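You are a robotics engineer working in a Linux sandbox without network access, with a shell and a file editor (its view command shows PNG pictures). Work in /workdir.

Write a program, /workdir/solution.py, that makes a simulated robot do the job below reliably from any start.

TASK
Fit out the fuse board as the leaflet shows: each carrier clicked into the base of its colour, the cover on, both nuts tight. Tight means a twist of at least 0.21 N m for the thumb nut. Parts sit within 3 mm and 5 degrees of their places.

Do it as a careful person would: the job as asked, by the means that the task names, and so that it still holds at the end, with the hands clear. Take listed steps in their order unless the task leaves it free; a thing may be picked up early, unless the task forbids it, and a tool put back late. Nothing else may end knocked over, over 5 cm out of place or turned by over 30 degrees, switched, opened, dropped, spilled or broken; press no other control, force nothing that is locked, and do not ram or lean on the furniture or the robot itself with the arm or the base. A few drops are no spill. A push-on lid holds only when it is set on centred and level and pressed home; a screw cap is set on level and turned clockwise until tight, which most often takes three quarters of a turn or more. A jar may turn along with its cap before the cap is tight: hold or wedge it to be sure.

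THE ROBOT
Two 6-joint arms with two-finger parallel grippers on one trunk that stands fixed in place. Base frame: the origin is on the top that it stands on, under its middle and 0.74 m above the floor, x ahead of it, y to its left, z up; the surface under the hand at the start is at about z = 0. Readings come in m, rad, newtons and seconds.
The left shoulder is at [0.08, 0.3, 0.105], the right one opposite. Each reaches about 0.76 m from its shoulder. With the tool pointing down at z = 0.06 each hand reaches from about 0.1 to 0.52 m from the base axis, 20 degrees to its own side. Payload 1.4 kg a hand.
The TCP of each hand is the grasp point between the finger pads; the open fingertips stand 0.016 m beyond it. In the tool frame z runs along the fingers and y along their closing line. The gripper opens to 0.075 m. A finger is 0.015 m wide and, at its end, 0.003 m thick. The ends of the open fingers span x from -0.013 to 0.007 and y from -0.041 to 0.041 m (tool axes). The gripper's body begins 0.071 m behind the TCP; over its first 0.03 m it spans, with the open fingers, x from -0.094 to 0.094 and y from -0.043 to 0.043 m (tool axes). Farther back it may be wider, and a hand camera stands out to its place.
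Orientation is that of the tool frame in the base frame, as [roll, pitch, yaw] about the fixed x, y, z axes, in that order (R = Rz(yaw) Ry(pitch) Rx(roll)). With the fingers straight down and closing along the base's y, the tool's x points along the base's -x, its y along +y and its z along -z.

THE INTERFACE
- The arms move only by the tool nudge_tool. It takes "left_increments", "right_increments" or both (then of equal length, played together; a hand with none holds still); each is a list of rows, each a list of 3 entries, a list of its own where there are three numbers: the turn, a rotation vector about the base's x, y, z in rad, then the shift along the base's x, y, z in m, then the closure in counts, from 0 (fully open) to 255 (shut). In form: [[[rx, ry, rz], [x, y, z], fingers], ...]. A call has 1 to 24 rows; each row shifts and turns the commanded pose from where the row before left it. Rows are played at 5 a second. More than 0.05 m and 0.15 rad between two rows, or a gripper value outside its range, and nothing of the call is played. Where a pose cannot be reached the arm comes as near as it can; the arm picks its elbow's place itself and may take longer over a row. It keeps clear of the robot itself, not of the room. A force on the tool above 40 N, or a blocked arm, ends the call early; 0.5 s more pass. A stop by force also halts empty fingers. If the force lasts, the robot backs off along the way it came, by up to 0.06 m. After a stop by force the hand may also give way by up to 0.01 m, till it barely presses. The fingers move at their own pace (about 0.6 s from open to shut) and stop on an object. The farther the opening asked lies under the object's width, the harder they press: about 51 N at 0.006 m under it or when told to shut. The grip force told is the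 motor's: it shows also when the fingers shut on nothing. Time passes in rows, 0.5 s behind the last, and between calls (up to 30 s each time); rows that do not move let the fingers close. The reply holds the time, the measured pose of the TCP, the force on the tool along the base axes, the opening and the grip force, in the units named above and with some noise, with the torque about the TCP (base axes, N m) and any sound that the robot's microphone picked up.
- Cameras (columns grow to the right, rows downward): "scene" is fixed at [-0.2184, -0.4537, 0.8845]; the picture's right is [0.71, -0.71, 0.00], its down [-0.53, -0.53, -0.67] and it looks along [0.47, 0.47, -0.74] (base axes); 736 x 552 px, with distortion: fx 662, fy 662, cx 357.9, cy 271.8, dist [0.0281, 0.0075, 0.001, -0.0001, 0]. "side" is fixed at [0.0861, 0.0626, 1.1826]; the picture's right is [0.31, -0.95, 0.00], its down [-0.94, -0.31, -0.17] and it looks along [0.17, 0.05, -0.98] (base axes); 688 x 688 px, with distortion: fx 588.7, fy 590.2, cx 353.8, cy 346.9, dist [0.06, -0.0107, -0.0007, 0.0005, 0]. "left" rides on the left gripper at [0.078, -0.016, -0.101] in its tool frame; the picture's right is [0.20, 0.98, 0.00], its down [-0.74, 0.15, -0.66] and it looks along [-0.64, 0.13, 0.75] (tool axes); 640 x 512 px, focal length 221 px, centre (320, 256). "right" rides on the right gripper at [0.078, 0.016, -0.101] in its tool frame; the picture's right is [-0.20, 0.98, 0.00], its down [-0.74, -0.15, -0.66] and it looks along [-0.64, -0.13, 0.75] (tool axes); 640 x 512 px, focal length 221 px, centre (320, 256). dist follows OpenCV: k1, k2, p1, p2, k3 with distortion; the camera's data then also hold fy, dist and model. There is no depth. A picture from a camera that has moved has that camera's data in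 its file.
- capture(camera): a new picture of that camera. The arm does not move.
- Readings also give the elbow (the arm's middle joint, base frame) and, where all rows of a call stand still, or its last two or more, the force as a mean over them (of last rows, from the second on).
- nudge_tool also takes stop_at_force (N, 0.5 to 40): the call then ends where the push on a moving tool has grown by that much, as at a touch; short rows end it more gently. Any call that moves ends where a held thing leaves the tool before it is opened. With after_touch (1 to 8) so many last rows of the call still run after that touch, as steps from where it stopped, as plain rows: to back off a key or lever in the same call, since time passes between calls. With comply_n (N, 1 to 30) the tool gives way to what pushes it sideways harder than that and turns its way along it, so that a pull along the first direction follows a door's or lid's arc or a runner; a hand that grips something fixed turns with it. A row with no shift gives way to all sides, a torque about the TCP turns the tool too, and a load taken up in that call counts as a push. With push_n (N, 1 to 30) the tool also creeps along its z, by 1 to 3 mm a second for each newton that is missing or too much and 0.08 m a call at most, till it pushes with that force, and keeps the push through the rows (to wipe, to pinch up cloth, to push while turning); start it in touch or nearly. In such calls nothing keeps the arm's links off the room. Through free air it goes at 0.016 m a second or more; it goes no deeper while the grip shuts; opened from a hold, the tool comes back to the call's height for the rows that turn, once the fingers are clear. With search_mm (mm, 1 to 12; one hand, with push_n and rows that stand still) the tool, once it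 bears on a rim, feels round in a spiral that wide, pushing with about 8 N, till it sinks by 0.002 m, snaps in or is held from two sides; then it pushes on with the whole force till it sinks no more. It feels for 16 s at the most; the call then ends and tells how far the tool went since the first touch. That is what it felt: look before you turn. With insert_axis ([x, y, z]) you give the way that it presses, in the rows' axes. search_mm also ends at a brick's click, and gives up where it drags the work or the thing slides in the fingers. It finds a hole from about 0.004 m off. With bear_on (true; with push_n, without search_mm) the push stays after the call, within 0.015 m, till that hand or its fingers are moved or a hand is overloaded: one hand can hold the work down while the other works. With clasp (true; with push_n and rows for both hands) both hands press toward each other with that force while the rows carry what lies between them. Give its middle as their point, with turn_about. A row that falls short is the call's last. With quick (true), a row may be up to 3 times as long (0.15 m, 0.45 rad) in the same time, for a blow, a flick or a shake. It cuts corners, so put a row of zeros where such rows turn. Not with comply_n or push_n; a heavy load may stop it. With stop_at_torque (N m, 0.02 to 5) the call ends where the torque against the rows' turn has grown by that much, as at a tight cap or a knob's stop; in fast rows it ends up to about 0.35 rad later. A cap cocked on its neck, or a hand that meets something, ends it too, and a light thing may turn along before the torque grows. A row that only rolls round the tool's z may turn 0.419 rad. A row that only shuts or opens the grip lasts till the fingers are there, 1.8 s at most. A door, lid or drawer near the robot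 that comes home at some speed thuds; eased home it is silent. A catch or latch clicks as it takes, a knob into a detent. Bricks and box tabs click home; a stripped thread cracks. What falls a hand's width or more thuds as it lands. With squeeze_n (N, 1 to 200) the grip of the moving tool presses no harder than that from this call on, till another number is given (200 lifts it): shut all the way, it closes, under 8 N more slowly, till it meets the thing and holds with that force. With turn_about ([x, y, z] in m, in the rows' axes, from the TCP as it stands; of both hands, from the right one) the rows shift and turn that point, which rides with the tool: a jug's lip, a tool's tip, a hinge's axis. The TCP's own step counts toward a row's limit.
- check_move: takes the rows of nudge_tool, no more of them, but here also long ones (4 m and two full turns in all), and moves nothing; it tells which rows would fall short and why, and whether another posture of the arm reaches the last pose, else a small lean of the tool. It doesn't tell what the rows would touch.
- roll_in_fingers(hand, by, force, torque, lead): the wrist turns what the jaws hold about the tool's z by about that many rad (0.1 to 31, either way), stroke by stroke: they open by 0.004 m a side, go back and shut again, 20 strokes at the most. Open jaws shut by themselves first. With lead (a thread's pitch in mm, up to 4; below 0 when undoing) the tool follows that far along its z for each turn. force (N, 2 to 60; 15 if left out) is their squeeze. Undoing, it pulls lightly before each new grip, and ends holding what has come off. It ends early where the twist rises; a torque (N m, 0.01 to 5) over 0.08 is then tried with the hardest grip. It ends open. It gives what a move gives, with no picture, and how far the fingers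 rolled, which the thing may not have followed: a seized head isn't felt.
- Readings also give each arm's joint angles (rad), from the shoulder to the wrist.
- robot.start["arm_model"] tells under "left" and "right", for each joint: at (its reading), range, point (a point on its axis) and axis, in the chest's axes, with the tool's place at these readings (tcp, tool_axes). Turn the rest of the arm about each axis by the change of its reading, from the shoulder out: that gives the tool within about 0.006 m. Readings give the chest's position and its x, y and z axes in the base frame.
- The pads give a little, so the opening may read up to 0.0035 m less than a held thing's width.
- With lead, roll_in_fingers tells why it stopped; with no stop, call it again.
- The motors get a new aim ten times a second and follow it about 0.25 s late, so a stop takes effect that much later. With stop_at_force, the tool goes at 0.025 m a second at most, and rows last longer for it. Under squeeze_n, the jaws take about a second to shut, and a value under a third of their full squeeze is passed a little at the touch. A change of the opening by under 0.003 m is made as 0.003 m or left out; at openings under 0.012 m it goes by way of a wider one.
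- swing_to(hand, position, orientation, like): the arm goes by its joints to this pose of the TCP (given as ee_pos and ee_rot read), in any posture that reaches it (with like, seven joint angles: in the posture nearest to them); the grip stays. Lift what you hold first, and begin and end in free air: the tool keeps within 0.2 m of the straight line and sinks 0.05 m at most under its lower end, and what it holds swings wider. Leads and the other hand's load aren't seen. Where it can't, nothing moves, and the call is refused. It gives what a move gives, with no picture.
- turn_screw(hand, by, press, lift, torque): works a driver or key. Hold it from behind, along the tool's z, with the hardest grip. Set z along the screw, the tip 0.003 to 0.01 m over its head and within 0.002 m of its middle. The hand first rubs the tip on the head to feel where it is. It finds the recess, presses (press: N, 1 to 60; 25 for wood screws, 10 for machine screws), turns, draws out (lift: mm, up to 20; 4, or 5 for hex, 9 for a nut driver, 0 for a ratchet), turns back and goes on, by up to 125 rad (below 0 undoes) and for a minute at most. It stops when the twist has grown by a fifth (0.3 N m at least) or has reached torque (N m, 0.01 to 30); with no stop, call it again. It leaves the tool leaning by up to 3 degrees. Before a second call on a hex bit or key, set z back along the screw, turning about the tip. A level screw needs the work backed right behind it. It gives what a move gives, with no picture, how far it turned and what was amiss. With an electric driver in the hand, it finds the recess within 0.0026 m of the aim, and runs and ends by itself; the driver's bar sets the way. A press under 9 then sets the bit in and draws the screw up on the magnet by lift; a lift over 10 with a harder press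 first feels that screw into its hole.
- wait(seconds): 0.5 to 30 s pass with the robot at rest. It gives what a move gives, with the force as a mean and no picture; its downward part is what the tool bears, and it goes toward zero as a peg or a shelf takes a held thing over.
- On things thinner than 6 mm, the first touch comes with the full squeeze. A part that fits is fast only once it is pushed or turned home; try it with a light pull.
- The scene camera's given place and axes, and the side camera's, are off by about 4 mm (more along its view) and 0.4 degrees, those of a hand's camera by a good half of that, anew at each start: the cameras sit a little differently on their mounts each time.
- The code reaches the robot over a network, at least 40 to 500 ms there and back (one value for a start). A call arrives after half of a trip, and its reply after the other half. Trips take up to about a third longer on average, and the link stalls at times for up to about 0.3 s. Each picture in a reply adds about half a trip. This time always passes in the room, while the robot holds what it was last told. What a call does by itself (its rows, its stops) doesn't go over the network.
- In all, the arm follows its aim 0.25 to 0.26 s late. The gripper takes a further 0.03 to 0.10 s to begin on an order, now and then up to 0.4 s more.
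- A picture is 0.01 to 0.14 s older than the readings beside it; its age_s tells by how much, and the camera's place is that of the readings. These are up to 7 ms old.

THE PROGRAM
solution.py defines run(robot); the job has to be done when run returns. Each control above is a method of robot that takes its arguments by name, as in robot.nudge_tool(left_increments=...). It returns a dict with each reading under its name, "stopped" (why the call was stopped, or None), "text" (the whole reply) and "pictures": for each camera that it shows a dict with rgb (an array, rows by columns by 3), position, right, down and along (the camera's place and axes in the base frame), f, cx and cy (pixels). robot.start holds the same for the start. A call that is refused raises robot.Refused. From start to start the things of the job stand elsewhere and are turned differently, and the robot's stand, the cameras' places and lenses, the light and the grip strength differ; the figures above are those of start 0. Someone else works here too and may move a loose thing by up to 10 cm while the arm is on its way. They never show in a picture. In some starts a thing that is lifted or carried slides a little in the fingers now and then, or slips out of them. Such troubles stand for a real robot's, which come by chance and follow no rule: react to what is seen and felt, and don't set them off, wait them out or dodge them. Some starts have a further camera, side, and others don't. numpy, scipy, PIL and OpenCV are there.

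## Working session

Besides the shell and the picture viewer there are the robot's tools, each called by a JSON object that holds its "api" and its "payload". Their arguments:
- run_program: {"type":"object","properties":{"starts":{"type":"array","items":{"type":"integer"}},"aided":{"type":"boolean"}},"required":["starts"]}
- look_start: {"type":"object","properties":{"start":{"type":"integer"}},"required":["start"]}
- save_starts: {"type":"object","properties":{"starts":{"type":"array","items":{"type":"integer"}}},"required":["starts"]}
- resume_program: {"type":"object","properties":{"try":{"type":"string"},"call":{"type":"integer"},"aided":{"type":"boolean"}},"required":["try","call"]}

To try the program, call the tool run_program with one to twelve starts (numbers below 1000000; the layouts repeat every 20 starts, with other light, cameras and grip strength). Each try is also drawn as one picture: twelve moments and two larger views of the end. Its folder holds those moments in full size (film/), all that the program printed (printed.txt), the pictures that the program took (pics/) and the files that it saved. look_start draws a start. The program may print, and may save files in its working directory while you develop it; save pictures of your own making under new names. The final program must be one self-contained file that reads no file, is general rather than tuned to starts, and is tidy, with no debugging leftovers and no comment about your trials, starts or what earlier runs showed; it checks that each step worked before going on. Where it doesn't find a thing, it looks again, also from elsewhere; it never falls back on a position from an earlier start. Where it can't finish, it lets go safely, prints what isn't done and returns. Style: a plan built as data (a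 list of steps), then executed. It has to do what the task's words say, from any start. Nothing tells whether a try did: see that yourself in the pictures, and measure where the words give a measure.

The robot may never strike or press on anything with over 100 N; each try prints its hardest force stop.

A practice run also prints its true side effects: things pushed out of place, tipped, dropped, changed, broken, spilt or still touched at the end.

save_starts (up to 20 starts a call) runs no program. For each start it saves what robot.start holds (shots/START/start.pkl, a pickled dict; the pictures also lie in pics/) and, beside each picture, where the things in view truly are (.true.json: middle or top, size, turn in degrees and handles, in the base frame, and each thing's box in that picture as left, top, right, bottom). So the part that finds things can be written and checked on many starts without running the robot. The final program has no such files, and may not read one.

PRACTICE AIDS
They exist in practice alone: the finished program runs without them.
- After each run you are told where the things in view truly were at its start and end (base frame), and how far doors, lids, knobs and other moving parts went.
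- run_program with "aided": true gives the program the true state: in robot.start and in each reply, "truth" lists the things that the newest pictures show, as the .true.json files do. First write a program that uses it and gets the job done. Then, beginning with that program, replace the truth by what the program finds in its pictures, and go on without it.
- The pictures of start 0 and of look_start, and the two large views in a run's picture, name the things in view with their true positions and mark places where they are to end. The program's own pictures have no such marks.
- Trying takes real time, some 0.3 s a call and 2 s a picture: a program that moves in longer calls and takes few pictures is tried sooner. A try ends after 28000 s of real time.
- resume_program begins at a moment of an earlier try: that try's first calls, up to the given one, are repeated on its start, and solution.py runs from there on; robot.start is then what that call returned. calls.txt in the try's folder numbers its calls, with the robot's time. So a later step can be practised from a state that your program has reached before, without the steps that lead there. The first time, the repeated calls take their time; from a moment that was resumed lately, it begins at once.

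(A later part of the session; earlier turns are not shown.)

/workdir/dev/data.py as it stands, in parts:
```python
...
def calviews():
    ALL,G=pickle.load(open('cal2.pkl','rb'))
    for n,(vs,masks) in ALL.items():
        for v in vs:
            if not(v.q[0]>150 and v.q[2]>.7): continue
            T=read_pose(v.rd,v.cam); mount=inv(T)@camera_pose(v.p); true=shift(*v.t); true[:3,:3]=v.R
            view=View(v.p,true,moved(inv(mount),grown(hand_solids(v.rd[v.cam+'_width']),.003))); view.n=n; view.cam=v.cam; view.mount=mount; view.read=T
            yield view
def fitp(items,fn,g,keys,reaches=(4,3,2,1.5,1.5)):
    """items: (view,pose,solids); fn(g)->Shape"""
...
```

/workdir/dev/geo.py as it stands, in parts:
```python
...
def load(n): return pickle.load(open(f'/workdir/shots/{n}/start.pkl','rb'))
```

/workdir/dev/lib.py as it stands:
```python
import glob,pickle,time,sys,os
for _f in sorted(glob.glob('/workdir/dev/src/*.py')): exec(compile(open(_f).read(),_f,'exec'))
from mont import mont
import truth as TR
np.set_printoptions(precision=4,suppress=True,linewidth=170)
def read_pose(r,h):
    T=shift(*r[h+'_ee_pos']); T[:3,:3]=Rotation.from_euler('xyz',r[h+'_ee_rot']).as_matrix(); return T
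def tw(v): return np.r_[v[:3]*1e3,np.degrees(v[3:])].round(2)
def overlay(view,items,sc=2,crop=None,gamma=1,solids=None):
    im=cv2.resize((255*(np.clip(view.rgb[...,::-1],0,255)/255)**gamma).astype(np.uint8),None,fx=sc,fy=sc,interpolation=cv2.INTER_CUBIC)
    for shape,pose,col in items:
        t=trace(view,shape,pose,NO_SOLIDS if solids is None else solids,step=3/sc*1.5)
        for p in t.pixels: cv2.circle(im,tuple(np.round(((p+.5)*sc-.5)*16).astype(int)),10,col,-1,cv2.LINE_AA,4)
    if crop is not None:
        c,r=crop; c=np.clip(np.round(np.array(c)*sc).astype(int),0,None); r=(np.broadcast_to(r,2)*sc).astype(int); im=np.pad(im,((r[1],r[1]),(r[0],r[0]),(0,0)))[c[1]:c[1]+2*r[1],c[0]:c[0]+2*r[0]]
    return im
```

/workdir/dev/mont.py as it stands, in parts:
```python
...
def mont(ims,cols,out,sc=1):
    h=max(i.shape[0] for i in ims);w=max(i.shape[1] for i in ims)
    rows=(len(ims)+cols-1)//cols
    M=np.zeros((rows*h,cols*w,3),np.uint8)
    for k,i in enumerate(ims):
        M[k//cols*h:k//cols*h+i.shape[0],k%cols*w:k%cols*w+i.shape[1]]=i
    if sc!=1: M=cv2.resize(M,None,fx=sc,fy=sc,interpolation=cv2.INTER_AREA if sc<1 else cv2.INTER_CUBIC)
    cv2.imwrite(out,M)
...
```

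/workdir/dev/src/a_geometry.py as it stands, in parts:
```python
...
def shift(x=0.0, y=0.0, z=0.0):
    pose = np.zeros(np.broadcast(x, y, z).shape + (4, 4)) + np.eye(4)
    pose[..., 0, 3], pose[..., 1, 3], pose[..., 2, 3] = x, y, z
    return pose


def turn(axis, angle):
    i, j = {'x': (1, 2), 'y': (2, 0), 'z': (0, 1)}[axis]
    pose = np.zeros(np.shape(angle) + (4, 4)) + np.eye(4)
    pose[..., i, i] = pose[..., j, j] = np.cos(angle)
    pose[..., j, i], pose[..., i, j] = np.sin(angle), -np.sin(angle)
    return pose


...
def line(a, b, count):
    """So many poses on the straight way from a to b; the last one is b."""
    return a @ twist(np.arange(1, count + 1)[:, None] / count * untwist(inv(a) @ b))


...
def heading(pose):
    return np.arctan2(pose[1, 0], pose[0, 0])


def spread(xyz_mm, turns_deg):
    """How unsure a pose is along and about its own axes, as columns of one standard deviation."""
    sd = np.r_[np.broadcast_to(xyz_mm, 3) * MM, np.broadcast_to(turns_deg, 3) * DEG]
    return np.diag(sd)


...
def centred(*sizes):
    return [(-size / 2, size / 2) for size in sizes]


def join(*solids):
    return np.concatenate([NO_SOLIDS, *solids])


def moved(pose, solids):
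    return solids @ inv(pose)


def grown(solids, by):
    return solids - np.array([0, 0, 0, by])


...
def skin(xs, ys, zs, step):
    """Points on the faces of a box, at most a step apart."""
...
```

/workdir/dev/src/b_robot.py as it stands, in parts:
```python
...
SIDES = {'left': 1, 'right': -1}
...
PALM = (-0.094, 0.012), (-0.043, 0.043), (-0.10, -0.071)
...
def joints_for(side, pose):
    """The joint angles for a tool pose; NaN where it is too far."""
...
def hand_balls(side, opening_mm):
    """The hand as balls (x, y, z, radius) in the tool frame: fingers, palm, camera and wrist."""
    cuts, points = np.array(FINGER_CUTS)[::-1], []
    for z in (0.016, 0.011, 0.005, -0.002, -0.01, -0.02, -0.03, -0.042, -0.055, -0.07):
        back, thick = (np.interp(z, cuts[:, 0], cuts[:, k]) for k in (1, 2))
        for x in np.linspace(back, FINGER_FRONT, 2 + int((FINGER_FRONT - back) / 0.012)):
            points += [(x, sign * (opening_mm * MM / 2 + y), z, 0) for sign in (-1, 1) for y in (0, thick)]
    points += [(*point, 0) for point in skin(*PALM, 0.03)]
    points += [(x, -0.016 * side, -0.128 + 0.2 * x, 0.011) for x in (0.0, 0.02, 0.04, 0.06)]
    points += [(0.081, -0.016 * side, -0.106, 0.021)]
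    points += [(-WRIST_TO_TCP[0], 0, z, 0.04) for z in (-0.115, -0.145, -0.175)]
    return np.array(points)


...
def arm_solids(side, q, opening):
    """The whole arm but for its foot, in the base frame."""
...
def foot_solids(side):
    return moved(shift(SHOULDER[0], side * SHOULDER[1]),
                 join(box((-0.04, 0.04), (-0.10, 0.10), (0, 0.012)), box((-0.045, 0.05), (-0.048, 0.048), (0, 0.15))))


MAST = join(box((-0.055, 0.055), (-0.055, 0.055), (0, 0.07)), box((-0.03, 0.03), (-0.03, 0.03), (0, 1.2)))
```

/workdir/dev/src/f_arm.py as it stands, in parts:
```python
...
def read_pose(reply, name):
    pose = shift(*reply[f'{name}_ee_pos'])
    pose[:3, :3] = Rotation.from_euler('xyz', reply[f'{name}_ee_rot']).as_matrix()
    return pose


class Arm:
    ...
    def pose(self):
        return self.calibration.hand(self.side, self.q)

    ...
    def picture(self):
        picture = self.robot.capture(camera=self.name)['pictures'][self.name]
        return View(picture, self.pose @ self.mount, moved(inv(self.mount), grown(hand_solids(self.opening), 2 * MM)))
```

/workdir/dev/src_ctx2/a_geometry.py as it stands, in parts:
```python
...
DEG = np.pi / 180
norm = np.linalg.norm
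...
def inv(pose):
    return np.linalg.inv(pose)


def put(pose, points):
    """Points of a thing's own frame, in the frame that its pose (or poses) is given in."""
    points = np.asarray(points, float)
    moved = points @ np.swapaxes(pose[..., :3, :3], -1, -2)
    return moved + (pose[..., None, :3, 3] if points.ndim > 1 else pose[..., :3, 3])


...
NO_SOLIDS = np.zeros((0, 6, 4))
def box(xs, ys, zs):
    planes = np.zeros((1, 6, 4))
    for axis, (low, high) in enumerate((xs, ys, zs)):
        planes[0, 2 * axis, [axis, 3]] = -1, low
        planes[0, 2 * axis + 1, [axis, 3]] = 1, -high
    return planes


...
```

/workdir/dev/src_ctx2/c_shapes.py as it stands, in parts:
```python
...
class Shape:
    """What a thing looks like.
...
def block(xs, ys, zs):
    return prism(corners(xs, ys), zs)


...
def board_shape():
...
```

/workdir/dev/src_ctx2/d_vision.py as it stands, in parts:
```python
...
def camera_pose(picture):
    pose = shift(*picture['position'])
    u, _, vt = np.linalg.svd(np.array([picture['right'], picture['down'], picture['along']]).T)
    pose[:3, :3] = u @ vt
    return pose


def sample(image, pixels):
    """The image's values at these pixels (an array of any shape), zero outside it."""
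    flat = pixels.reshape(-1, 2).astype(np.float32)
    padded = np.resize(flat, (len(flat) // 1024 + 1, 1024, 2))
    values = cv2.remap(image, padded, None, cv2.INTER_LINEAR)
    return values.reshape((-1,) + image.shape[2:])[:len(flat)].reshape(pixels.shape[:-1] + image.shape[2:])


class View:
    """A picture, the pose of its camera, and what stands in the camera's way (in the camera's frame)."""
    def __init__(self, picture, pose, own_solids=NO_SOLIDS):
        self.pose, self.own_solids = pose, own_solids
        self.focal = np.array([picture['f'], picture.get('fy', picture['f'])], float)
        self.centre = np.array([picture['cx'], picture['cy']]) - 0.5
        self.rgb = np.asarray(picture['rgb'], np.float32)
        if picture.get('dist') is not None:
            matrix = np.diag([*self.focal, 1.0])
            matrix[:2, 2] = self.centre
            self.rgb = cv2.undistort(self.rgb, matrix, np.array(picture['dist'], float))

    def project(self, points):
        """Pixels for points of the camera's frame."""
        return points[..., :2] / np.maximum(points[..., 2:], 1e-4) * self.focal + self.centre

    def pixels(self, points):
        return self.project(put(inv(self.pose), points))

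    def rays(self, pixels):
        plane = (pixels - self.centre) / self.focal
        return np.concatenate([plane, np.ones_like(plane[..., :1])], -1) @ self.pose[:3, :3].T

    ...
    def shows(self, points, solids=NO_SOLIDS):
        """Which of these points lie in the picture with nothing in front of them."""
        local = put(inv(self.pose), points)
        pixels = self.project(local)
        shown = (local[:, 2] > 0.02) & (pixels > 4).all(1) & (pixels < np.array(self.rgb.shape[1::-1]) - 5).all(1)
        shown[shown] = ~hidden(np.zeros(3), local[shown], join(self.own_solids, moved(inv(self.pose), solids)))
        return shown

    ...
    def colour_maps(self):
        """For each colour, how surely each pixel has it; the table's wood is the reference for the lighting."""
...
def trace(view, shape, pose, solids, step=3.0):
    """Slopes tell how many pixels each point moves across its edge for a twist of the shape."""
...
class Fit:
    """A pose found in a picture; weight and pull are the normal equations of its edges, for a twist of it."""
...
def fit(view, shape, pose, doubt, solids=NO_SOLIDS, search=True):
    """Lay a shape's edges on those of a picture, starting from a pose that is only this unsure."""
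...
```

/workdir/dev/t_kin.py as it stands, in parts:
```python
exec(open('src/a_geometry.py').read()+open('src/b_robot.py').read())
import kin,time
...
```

View /workdir/dev/o.png

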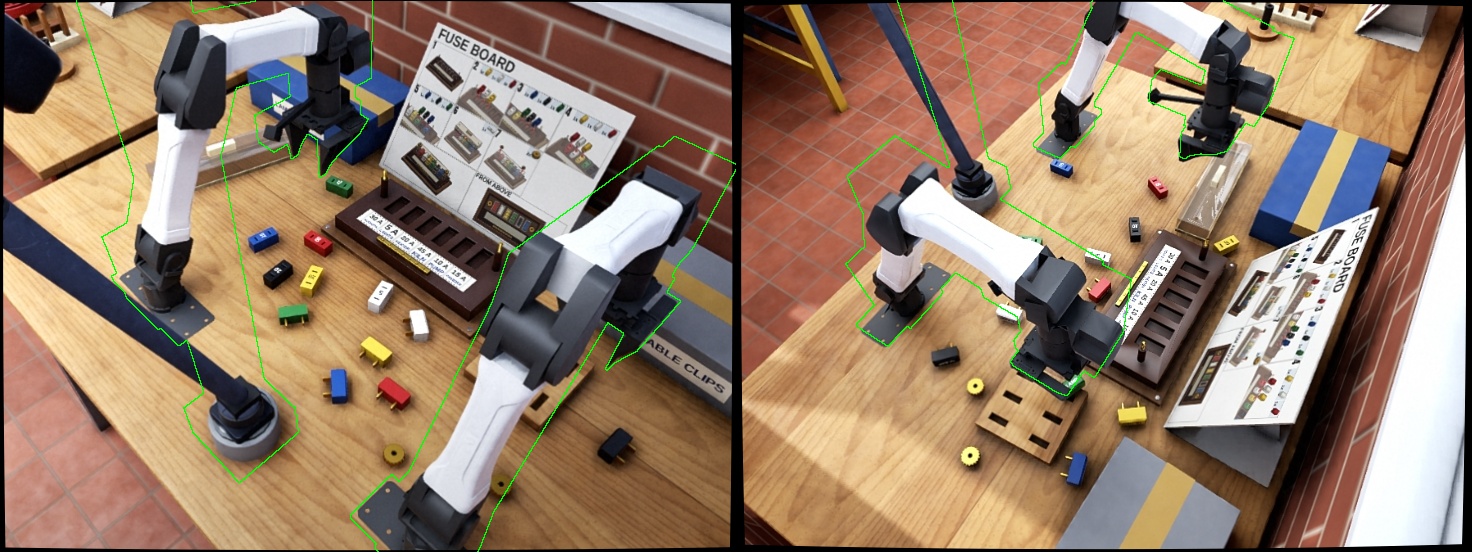

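```bash
cd /workdir/dev; cat > t_v.py <<'E'
exec(open('data.py').read())
for n,pxs in ((0,[(5,218),(120,322),(225,398)]),(7,[(880-736,5),(930-736,100)])):
  st=pickle.load(open(f'../shots/{n}/start.pkl','rb')); p=st['pictures']['scene']; v=View(p,camera_pose(p))
  for px in pxs:
    r=v.rays(np.array(px,float)); e=v.pose[:3,3]; print(n,e-r*e[1]/r[1])
for n in range(20):
  st=pickle.load(open(f'../shots/{n}/start.pkl','rb')); print(n,{k:(np.round(p['position'],2).tolist(),p['rgb'].shape[:2],round(p['f'])) for k,p in st['pictures'].items() if k in('scene','side')},st['chest position'])
E
python t_v.py
```

```text
0 [-0.1486  0.      0.5325]
0 [-0.1009  0.      0.3575]
0 [-0.0155  0.      0.1123]
7 [-0.1172  0.      0.4149]
7 [-0.063  0.     0.237]
0 {'scene': ([-0.22, -0.45, 0.88], (552, 736), 662), 'side': ([0.09, 0.06, 1.18], (688, 688), 589)} [-0.0002, 0.0001, 0.1052]
1 {'scene': ([0.76, 0.36, 1.02], (552, 736), 572), 'side': ([0.03, 0.44, 1.14], (688, 688), 624)} [0.0002, 0.0, 0.105]
2 {'scene': ([0.38, 1.0, 1.55], (552, 736), 743), 'side': ([0.06, -0.09, 1.16], (688, 688), 572)} [0.0, 0.0003, 0.1051]
3 {'scene': ([0.71, -0.49, 0.99], (552, 736), 515), 'side': ([0.11, -0.03, 1.14], (688, 688), 608)} [-0.0, 0.0001, 0.1051]
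4 {'scene': ([-0.25, -0.37, 1.0], (552, 736), 612), 'side': ([0.02, -0.21, 1.52], (688, 688), 880)} [-0.0001, 0.0, 0.105]
5 {'scene': ([-0.15, 0.6, 0.86], (552, 736), 560), 'side': ([-0.03, -0.14, 1.5], (688, 688), 724)} [-0.0001, 0.0001, 0.105]
6 {'scene': ([-0.62, 0.91, 1.3], (552, 736), 743), 'side': ([0.01, -0.29, 1.49], (688, 688), 883)} [-0.0001, -0.0, 0.1051]
7 {'scene': ([0.67, -0.57, 0.91], (552, 736), 520), 'side': ([0.14, 0.11, 1.16], (688, 688), 727)} [0.0002, 0.0001, 0.105]
8 {'scene': ([-0.14, 0.79, 1.31], (552, 736), 743), 'side': ([0.03, -0.01, 1.15], (688, 688), 621)} [-0.0001, 0.0, 0.1049]
9 {'scene': ([-0.11, -0.52, 0.96], (552, 736), 634), 'side': ([0.56, -0.35, 1.13], (688, 688), 565)} [-0.0002, -0.0, 0.1051]
10 {'scene': ([-0.18, 0.87, 1.09], (552, 736), 743), 'side': ([0.07, -0.29, 1.13], (688, 688), 664)} [0.0, 0.0001, 0.1052]
11 {'scene': ([-0.1, -0.56, 0.94], (552, 736), 634), 'side': ([0.59, -0.11, 1.18], (688, 688), 615)} [0.0, 0.0001, 0.1052]
12 {'scene': ([-0.29, -0.51, 0.77], (552, 736), 597), 'side': ([-0.01, 0.21, 1.16], (688, 688), 674)} [-0.0, -0.0001, 0.105]
13 {'scene': ([0.76, -0.45, 1.0], (552, 736), 602), 'side': ([0.08, -0.14, 1.17], (688, 688), 548)} [0.0001, -0.0001, 0.105]
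14 {'scene': ([0.03, -0.42, 1.04], (552, 736), 507), 'side': ([0.41, -0.16, 1.56], (688, 688), 756)} [0.0, -0.0, 0.105]
15 {'scene': ([-0.77, 0.95, 1.05], (552, 736), 743), 'side': ([0.44, -0.3, 1.22], (688, 688), 517)} [-0.0, 0.0, 0.1049]
16 {'scene': ([-0.39, 0.7, 0.93], (552, 736), 743), 'side': ([0.02, -0.06, 1.46], (688, 688), 928)} [-0.0002, 0.0003, 0.105]
17 {'scene': ([0.82, 0.36, 0.9], (552, 736), 577), 'side': ([0.01, -0.26, 1.52], (688, 688), 886)} [0.0, -0.0, 0.105]
18 {'scene': ([-0.05, -0.62, 0.93], (552, 736), 502), 'side': ([0.57, -0.22, 1.52], (688, 688), 664)} [-0.0001, -0.0001, 0.105]
19 {'scene': ([0.0, -0.74, 1.03], (552, 736), 599), 'side': ([0.43, -0.28, 1.26], (688, 688), 526)} [0.0, -0.0001, 0.105]
```

```bash
cd /workdir/dev; python - <<'E'
def sub(f,a,b):
    s=open(f).read(); assert s.count(a)==1,(f,a,s.count(a)); open(f,'w').write(s.replace(a,b))
f='src/b_robot.py'
sub(f,'''MAST = join(box((-0.055, 0.055), (-0.055, 0.055), (0, 0.07)), box((-0.03, 0.03), (-0.03, 0.03), (0, 1.2)))''',
'''MAST = join(box(*centred(0.11, 0.11), (0, 0.07)),
            moved(shift(z=0.05) @ turn('y', -17 * DEG), box(*centred(0.06, 0.06), (0, 1.2))))''')
sub(f,'''    points += [(*point, 0) for point in skin(*PALM, 0.03)]
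''','''    points += [(x, y, -0.088, 0.02) for x in np.linspace(-0.081, -0.001, 5) for y in np.linspace(-0.03, 0.03, 4)]
''')
f='src/d_vision.py'
sub(f,'''        self.pose, self.own_solids = pose, own_solids
''','''        self.picture, self.pose, self.own_solids = picture, pose, own_solids
''')
sub(f,'''        self.rgb = np.asarray(picture['rgb'], np.float32)
        if picture.get('dist') is not None:
            matrix = np.diag([*self.focal, 1.0])
            matrix[:2, 2] = self.centre
            self.rgb = cv2.undistort(self.rgb, matrix, np.array(picture['dist'], float))
''','''        self.size = np.array(np.shape(picture['rgb'])[1::-1])

    @functools.cached_property
    def rgb(self):
        rgb = np.asarray(self.picture['rgb'], np.float32)
        if self.picture.get('dist') is None:
            return rgb
        matrix = np.diag([*self.focal, 1.0])
        matrix[:2, 2] = self.centre
        return cv2.undistort(rgb, matrix, np.array(self.picture['dist'], float))
''')
sub(f,'''(pixels < np.array(self.rgb.shape[1::-1]) - 5)''','''(pixels < self.size - 5)''')
E
cat > src/g_finding.py <<'E'


# ---------------------------------------------------------------------------- finding things

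def grid(xs, ys, step):
    x, y = np.meshgrid(np.arange(*xs, step), np.arange(*ys, step))
    return np.c_[x.ravel(), y.ravel(), np.zeros(x.size)]


def likely_poses(view, shape, places, turns, solids, apart, count):
    """The poses that lay the shape's spots best on its colour: its coloured middle over one of the
    places, turned in one of these ways. They come with their ratings, the best first."""
    spots = shape.spots[np.random.default_rng(0).permutation(len(shape.spots))[:120]]
    inside = spots[:, 3] > 0
    weights = np.where(inside, 1 / inside.sum(), -1 / max((~inside).sum(), 1))
    middles = put(turns, shape.spots[shape.spots[:, 3] > 0, :3].mean(0))
    colour = cv2.GaussianBlur(view.colour_maps[shape.colour], (0, 0), 1.0)
    raised = places + (0, 0, middles[:, 2].mean())
    coloured = sample(cv2.dilate(colour, None), view.pixels(raised)) > 0.5
    places = places[coloured][view.shows(raised[coloured], solids)]
    if not len(places):
        return []
    poses = shift(*(places[:, None] - middles * (1, 1, 0)).T) @ turns[:, None]
    ratings = np.array([sample(colour, view.project(put(inv(view.pose) @ row, spots[:, :3]))) @ weights for row in poses])
    best_turn, best = ratings.argmax(0), ratings.max(0)
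    found = []
    while len(found) < count and best.max() > 0.25:
        k = best.argmax()
        found.append((best[k], poses[best_turn[k], k]))
        best[norm(places - places[k], axis=1) < apart] = 0
    return found


def find_board(view, solids):
    """The board's likeliest fit in a picture, wherever it stands before the robot."""
    shape, doubt = board_shape(), spread((8, 8, 4), (0.3, 0.3, 3))
    turns = turn('z', np.arange(-45, 46, 3) * DEG)
    guesses = likely_poses(view, shape, grid((0.2, 0.7), (-0.5, 0.5), 0.008), turns, solids, 0.03, 6)
    fits = [fit(view, shape, pose, doubt, solids) for _, pose in guesses]
    return max(fits, key=lambda found: found.support * min(found.count, 200) * found.colour, default=Fit(np.eye(4)))
E
cat > t_b.py <<'E'
exec(open('data.py').read())
BO={0:(.483,.05),1:(.483,.1),2:(.433,-.05),3:(.483,-.1),4:(.433,.05),5:(.433,0),6:(.533,-.05),7:(.533,-.05),16:(.533,-.05),8:(.533,.1),12:(.533,.1),9:(.533,.05),14:(.533,.05),10:(.533,0),11:(.533,0),18:(.533,0),13:(.533,-.1),15:(.533,-.25),17:(.533,-.15),19:(.533,-.15)}
if __name__=='__main__':
 for n in range(40):
  st=pickle.load(open(f'../shots/{n}/start.pkl','rb'))
  S=join(MAST,*[join(foot_solids(s),grown(arm_solids(s,joints_for(s,read_pose(st,h)),.075),-.005)) for h,s in SIDES.items()])
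  o=''
  for c in ('scene','side'):
    if c not in st['pictures']: continue
    p=st['pictures'][c]; v=View(p,camera_pose(p)); t=time.time(); f=find_board(v,S)
    o+=' | %s s%.2f n%3d c%.2f e(%4.0f %4.0f %4.0f %4.1f) %.1fs'%(c,f.support,f.count,f.colour,*((f.pose[:3,3]-(*BO[n%20],0))*1e3),heading(f.pose)/DEG,time.time()-t)
  print(n,o)
E
python t_b.py
```

```text
0  | scene s0.88 n606 c0.99 e(   2   -1    2 -0.1) 0.9s | side s0.87 n668 c1.00 e(  -4    5    3  0.2) 0.9s
1  | scene s0.71 n725 c0.63 e(   4    7    6 -0.2) 0.9s | side s0.85 n456 c1.00 e(  -3    0    5  0.3) 0.8s
2  | scene s0.87 n275 c0.97 e(   4    1   10  0.1) 0.6s | side s0.85 n662 c1.00 e(  -5   -4    1 -0.1) 0.9s
3  | scene s0.46 n703 c0.56 e(  -4  -41   -3 -1.3) 1.0s | side s0.86 n717 c0.98 e(   2   -2    4  0.2) 1.0s
4  | scene s0.91 n644 c1.00 e(   2  -12    5 -0.7) 0.9s | side s0.80 n863 c1.00 e(  -3   -4    3 -0.2) 1.1s
5  | scene s0.93 n282 c0.99 e(   2    1    9  0.1) 1.0s | side s0.82 n640 c1.00 e(  -2    6   11 -0.1) 1.3s
6  | scene s0.87 n259 c0.87 e( -12   -9    5  0.0) 0.6s | side s0.82 n861 c1.00 e(   2    0    2 -0.1) 1.0s
7  | scene s0.70 n589 c0.67 e(   1   -6   -2  0.0) 0.8s | side s0.78 n876 c1.00 e(   2   -2    1  0.1) 1.1s
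8  | scene s0.29 n373 c0.54 e( 202 -458    3 -2.6) 0.7s | side s0.85 n674 c1.00 e(  -5    1   -1 -0.0) 0.8s
9  | scene s0.94 n459 c1.00 e(   6    2   -7 -0.2) 0.7s | side s0.69 n596 c0.92 e(  -2   -2   14  0.1) 0.8s
10  | scene s0.28 n340 c0.61 e( 210 -129    5 54.1) 0.7s | side s0.85 n802 c0.98 e(  -4   -3    3 -0.4) 1.0s
11  | scene s0.94 n331 c0.93 e(   1    8    7  0.2) 0.7s | side s0.50 n623 c0.49 e(  -1   35   -5  0.9) 1.0s
12  | scene s0.93 n485 c0.98 e(  -4    4   -4 -0.5) 0.7s | side s0.84 n692 c0.97 e(  -1   -0    4  0.2) 0.9s
13  | scene s0.30 n719 c0.66 e( -57   28   -6  0.5) 1.0s | side s0.84 n602 c1.00 e( -53    1    5 -0.0) 0.8s
14  | scene s0.87 n581 c1.00 e(  -5   -5    4 -0.1) 0.7s | side s0.75 n576 c1.00 e(  -2    3    2 -0.2) 0.8s
15  | scene s0.91 n376 c0.94 e(  -0   11    1  0.4) 0.5s | side s0.50 n417 c0.43 e(  -4  117    8  0.5) 0.8s
16  | scene s0.90 n315 c0.92 e(  -2    1   -1  0.2) 0.5s | side s0.85 n893 c0.98 e(  -5   -1    3  0.1) 1.1s
17  | scene s0.74 n751 c0.93 e(  -4    0    0  0.2) 1.0s | side s0.85 n610 c0.96 e(   1   -6    9 -0.1) 0.9s
18  | scene s0.32 n394 c0.56 e( 181  167    2 -53.5) 0.6s | side s0.70 n547 c0.95 e(  -7    3   11  0.1) 0.7s
19  | scene s0.33 n395 c0.57 e( 133  480   -6  0.9) 0.6s | side s0.83 n393 c0.90 e(  -1   -2    7  0.1) 0.7s
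20  | scene s0.90 n560 c0.98 e(  -2    3   -1 -0.2) 0.7s | side s0.85 n683 c1.00 e(   2   -4    9  0.0) 0.8s
21  | scene s0.90 n456 c0.99 e(   3   -0   10 -0.7) 0.6s | side s0.87 n604 c1.00 e(   6   -0   13 -0.0) 0.7s
22  | scene s0.90 n319 c0.97 e(   3    3    2 -0.4) 0.8s | side s0.85 n625 c1.00 e(   0   -2    4  0.1) 1.0s
23  | scene s0.33 n441 c0.62 e(  98 -389    2  2.3) 0.7s | side s0.86 n926 c1.00 e(   2   -1    0  0.2) 1.2s
24  | scene s0.95 n322 c0.98 e(   1   -4    0 -0.1) 0.7s | side s0.86 n752 c1.00 e(  -2   -5    4 -0.3) 1.0s
25  | scene s0.93 n242 c0.98 e(  -5   -8   -5 -0.0) 0.7s | side s0.86 n667 c1.00 e(   0   -1    1  0.1) 1.0s
26  | scene s0.65 n296 c0.76 e(   5   55    6  0.2) 0.7s | side s0.85 n693 c1.00 e(   6   -4    3 -0.1) 0.8s
27  | scene s0.37 n329 c0.62 e( 203 -198   -2 52.0) 0.6s | side s0.82 n864 c1.00 e(   0   -2   -1  0.0) 1.1s
28  | scene s0.45 n563 c0.39 e( 113  416    1  1.1) 0.5s | side s0.70 n531 c0.96 e(  -4    1    4  0.0) 0.7s
29  | scene s0.64 n260 c0.72 e(   6   42    1  0.2) 0.7s | side s0.76 n618 c1.00 e(  -3   -2    6 -0.5) 0.9s
30  | scene s0.87 n222 c0.99 e(   5   -4    7 -0.1) 0.6s | side s0.84 n899 c1.00 e(  -1   -2    6 -0.2) 1.1s
31  | scene s0.93 n410 c1.00 e(   7   -4   11 -0.3) 0.7s | side s0.73 n679 c0.69 e(   7    6    4 -0.1) 0.9s
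32  | scene s0.93 n565 c0.99 e(  -8    2   -3  0.2) 0.7s | side s0.90 n636 c1.00 e(  -4   -5    3  0.1) 0.8s
33  | scene s0.87 n308 c0.95 e( -53    2    7 -0.1) 0.7s | side s0.89 n592 c1.00 e( -53   -2    4 -0.1) 0.8s
34  | scene s0.94 n409 c1.00 e(   1   -4    3 -0.1) 0.6s | side s0.88 n639 c1.00 e(   3    1    8  0.0) 0.7s
35  | scene s0.29 n543 c0.50 e( 155  -11   -2 -2.0) 0.7s | side s0.48 n602 c0.43 e( 169   91    2  0.5) 0.9s
36  | scene s0.74 n1001 c1.00 e(  -8   -2    2  0.0) 1.4s | side s0.87 n822 c1.00 e(  -3   -4    4  0.0) 1.1s
37  | scene s0.41 n232 c0.75 e( 147   87   -3 -6.3) 0.8s | side s0.86 n689 c1.00 e(   2   -6    2  0.2) 1.0s
38  | scene s0.73 n865 c0.99 e(  -3    0   -7 -0.1) 1.2s | side s0.86 n729 c1.00 e(  -2   -3    6 -0.2) 0.9s
39  | scene s0.33 n262 c0.58 e( 198 -180   -4 47.2) 0.7s | side s0.70 n518 c0.90 e(   1   -3    8  0.0) 1.0s
```

```bash
cd /workdir/dev; sed -i 's/13:(.533,-.1)/13:(.483,-.1)/' t_b.py; grep '^BO=' t_b.py >> data.py; cat >> data.py <<'E'
def board_of(n): return shift(*BO[n%20])
E
cat > t_v.py <<'E'
exec(open('data.py').read())
import json
# leaflet / room geometry from fixed cameras
ims=[]
for n,c in ((10,'side'),(30,'side'),(10,'scene'),(8,'scene')):
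  st=pickle.load(open(f'../shots/{n}/start.pkl','rb')); p=st['pictures'][c]; v=View(p,camera_pose(p))
  B=board_of(n); im=v.rgb[...,::-1].astype(np.uint8).copy()
  for a,b in (((.085,-.21,0),(.085,.23,0)),((-.6,-.64,0),(.3,-.64,0)),((-.6,-.64,.3),(.3,-.64,.3)),((-.6,.67,0),(.3,.67,0)),((.3,-.64,0),(.3,.67,0))):
    u=v.pixels(put(B,[a,b])).astype(int); cv2.line(im,tuple(u[0]),tuple(u[1]),(0,255,0),1)
  ims.append(im)
mont(ims,2,'o.png',.9)
print([t for t in json.load(open(sorted(glob.glob('../shots/10/pics/*side.true.json'))[0]))['things'] if 'nut' in t['name']])
E
python t_v.py
```

```text
[{'name': 'thumb nut', 'centre': [0.641, -0.227, 0.008], 'size': [0.03, 0.03, 0.016], 'yaw': 170.0, 'tilt': 0, 'foot_top_z': [0.0, 0.016], 'box': [525, 326, 544, 344]}, {'name': 'thumb nut', 'centre': [0.403, -0.501, 0.008], 'size': [0.03, 0.03, 0.016], 'yaw': -157.0, 'tilt': 0, 'foot_top_z': [0.0, 0.016], 'box': [578, 531, 600, 553]}]
```

View /workdir/dev/o.png

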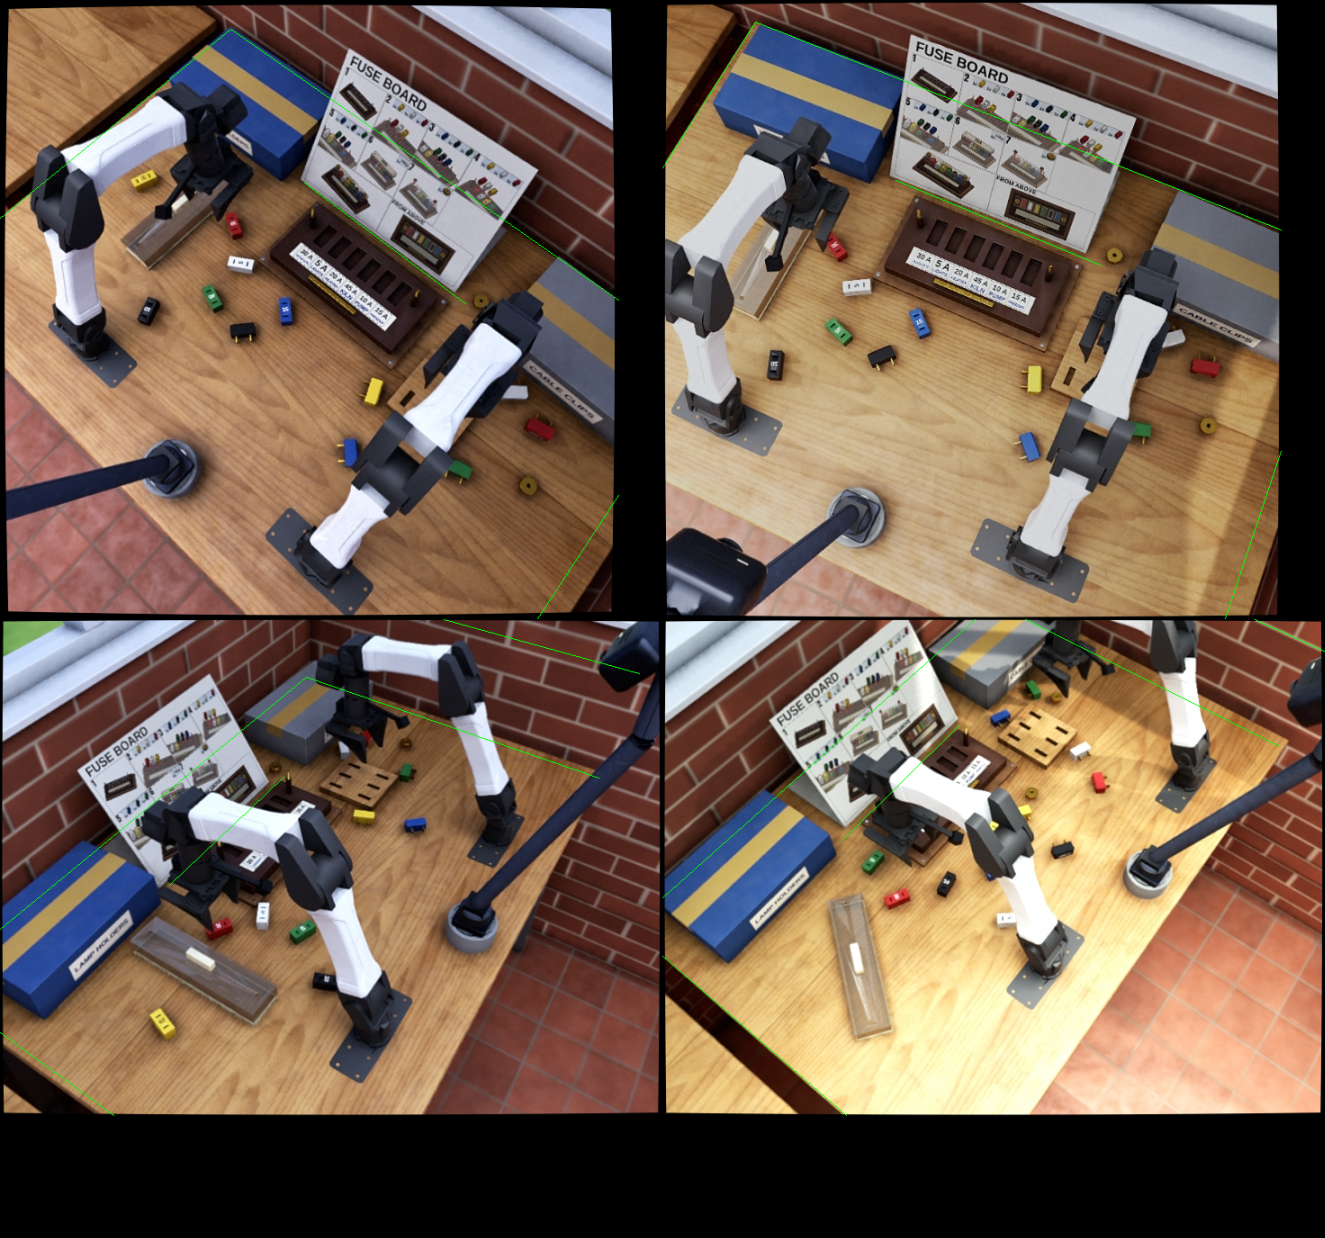

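```bash
cd /workdir/dev; cat > t_v.py <<'E'
exec(open('data.py').read())
VS=[v for v in calviews()]
def leaf(g):
    P=np.array([(g['x0'],g['y0'],g['z0']),(g['x0'],g['y1'],g['z0']),(g['x1'],g['y1'],g['z1']),(g['x1'],g['y0'],g['z1'])]); n=(-.9,0,.4)
    return Shape(np.array([(a,b,n,n) for a,b in zip(P,np.roll(P,-1,0))]))
items=[(v,board_of(v.n),moved(board_of(v.n),board_shape().solids)) for v in VS]
g=dict(x0=.095,y0=-.18,y1=.235,z0=0.002,x1=.2,z1=.265)
for r in ((12,10,8,6),(5,4,3,2,1.5)): g,_=fitp(items,leaf,g,['x0','y0','y1','x1','z1'],r)
def cart(h): return block((h['x0'],h['x1']),(h['y0'],h['y1']),(0,h['z']))
H=[]
for h in (dict(x0=.05,x1=.25,y0=.275,y1=.605,z=.09),dict(x0=.05,x1=.25,y0=-.605,y1=-.275,z=.09)):
  for r in ((10,8,6),(4,3,2,1.5)): h,_=fitp(items,cart,h,list(h),r)
  H.append(h)
vs=sorted(VS,key=lambda v:-len(trace(v,leaf(g),board_of(v.n),NO_SOLIDS).points))
mont([overlay(v,[(leaf(g),board_of(v.n),(0,255,0))]+[(cart(h),board_of(v.n),(0,255,255)) for h in H],sc=1) for v in (vs[0],vs[25])],2,'o.png')
E
python t_v.py
```

```text
Traceback (most recent call last):
  File "/workdir/dev/t_v.py", line 8, in <module>
    for r in ((12,10,8,6),(5,4,3,2,1.5)): g,_=fitp(items,leaf,g,['x0','y0','y1','x1','z1'],r)
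                                              ~~~~^^^^^^^^^^^^^^^^^^^^^^^^^^^^^^^^^^^^^^^^^^^
  File "<string>", line 33, in fitp
ValueError: need at least one array to concatenate
```

View /workdir/dev/o.png

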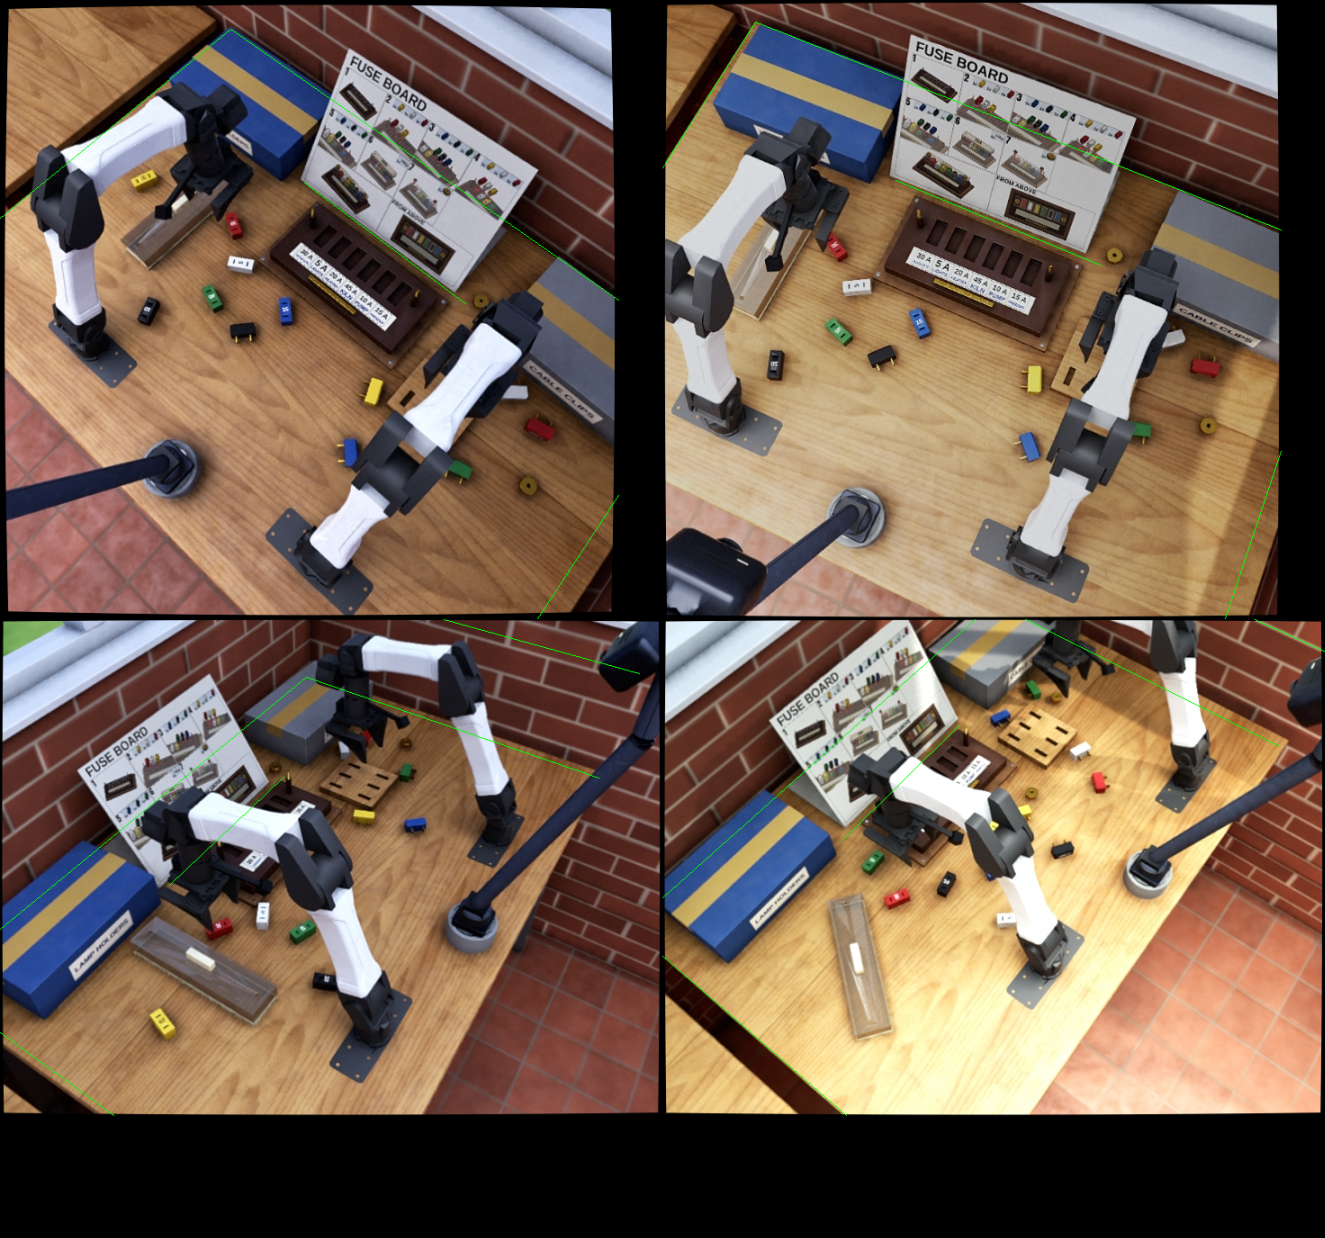

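```bash
cd /workdir/dev; sed -i 's/n=(-.9,0,.4)/n=(-.8,0,.6)/' t_v.py; python t_v.py
```

```text
{'x0': 91.57, 'y0': -188.65, 'y1': 232.7, 'x1': 237.29, 'z1': 264.47} med res 1.07 n 18047
{'x0': 91.78, 'y0': -188.67, 'y1': 232.96, 'x1': 243.55, 'z1': 264.87} med res 0.6 n 18118
{'x0': 54.81, 'x1': 253.25, 'y0': 274.67, 'y1': 608.95, 'z': 88.19} med res 0.67 n 15733
{'x0': 54.75, 'x1': 252.94, 'y0': 274.56, 'y1': 609.34, 'z': 88.22} med res 0.57 n 15727
{'x0': 46.45, 'x1': 245.82, 'y0': -622.55, 'y1': -282.9, 'z': 88.13} med res 0.97 n 19050
{'x0': 45.21, 'x1': 245.6, 'y0': -622.92, 'y1': -283.63, 'z': 88.21} med res 0.6 n 19029
```

```bash
cd /workdir/dev; cat >> t_v.py <<'E'
print()
for n in (0,4,16):
  it=[i for i in items if i[0].n==n]; fitp(it,leaf,g,['x0','y0','y1','x1','z1'],(6,4,3,2))
  for h in H: fitp(it,cart,h,list(h),(8,6,4,3,2))
E
python t_v.py | tail -9
```

```text
{'x0': 90.48, 'y0': -188.72, 'y1': 232.73, 'x1': 245.38, 'z1': 265.03} med res 0.69 n 5937
{'x0': 55.16, 'x1': 254.55, 'y0': 274.42, 'y1': 609.61, 'z': 87.9} med res 0.54 n 5105
{'x0': 44.38, 'x1': 242.01, 'y0': -617.32, 'y1': -284.26, 'z': 88.81} med res 0.63 n 6778
{'x0': 91.74, 'y0': -185.91, 'y1': 233.66, 'x1': 239.07, 'z1': 264.87} med res 0.63 n 6672
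{'x0': 55.4, 'x1': 254.18, 'y0': 274.69, 'y1': 611.81, 'z': 88.46} med res 0.63 n 4991
{'x0': 45.78, 'x1': 245.58, 'y0': -623.55, 'y1': -284.14, 'z': 88.62} med res 0.72 n 6300
{'x0': 92.3, 'y0': -189.11, 'y1': 234.13, 'x1': 244.25, 'z1': 264.49} med res 0.63 n 5321
{'x0': 54.06, 'x1': 252.0, 'y0': 274.66, 'y1': 607.5, 'z': 88.2} med res 0.51 n 5634
{'x0': 45.5, 'x1': 245.63, 'y0': -621.92, 'y1': -281.87, 'z': 87.87} med res 0.61 n 5943
```

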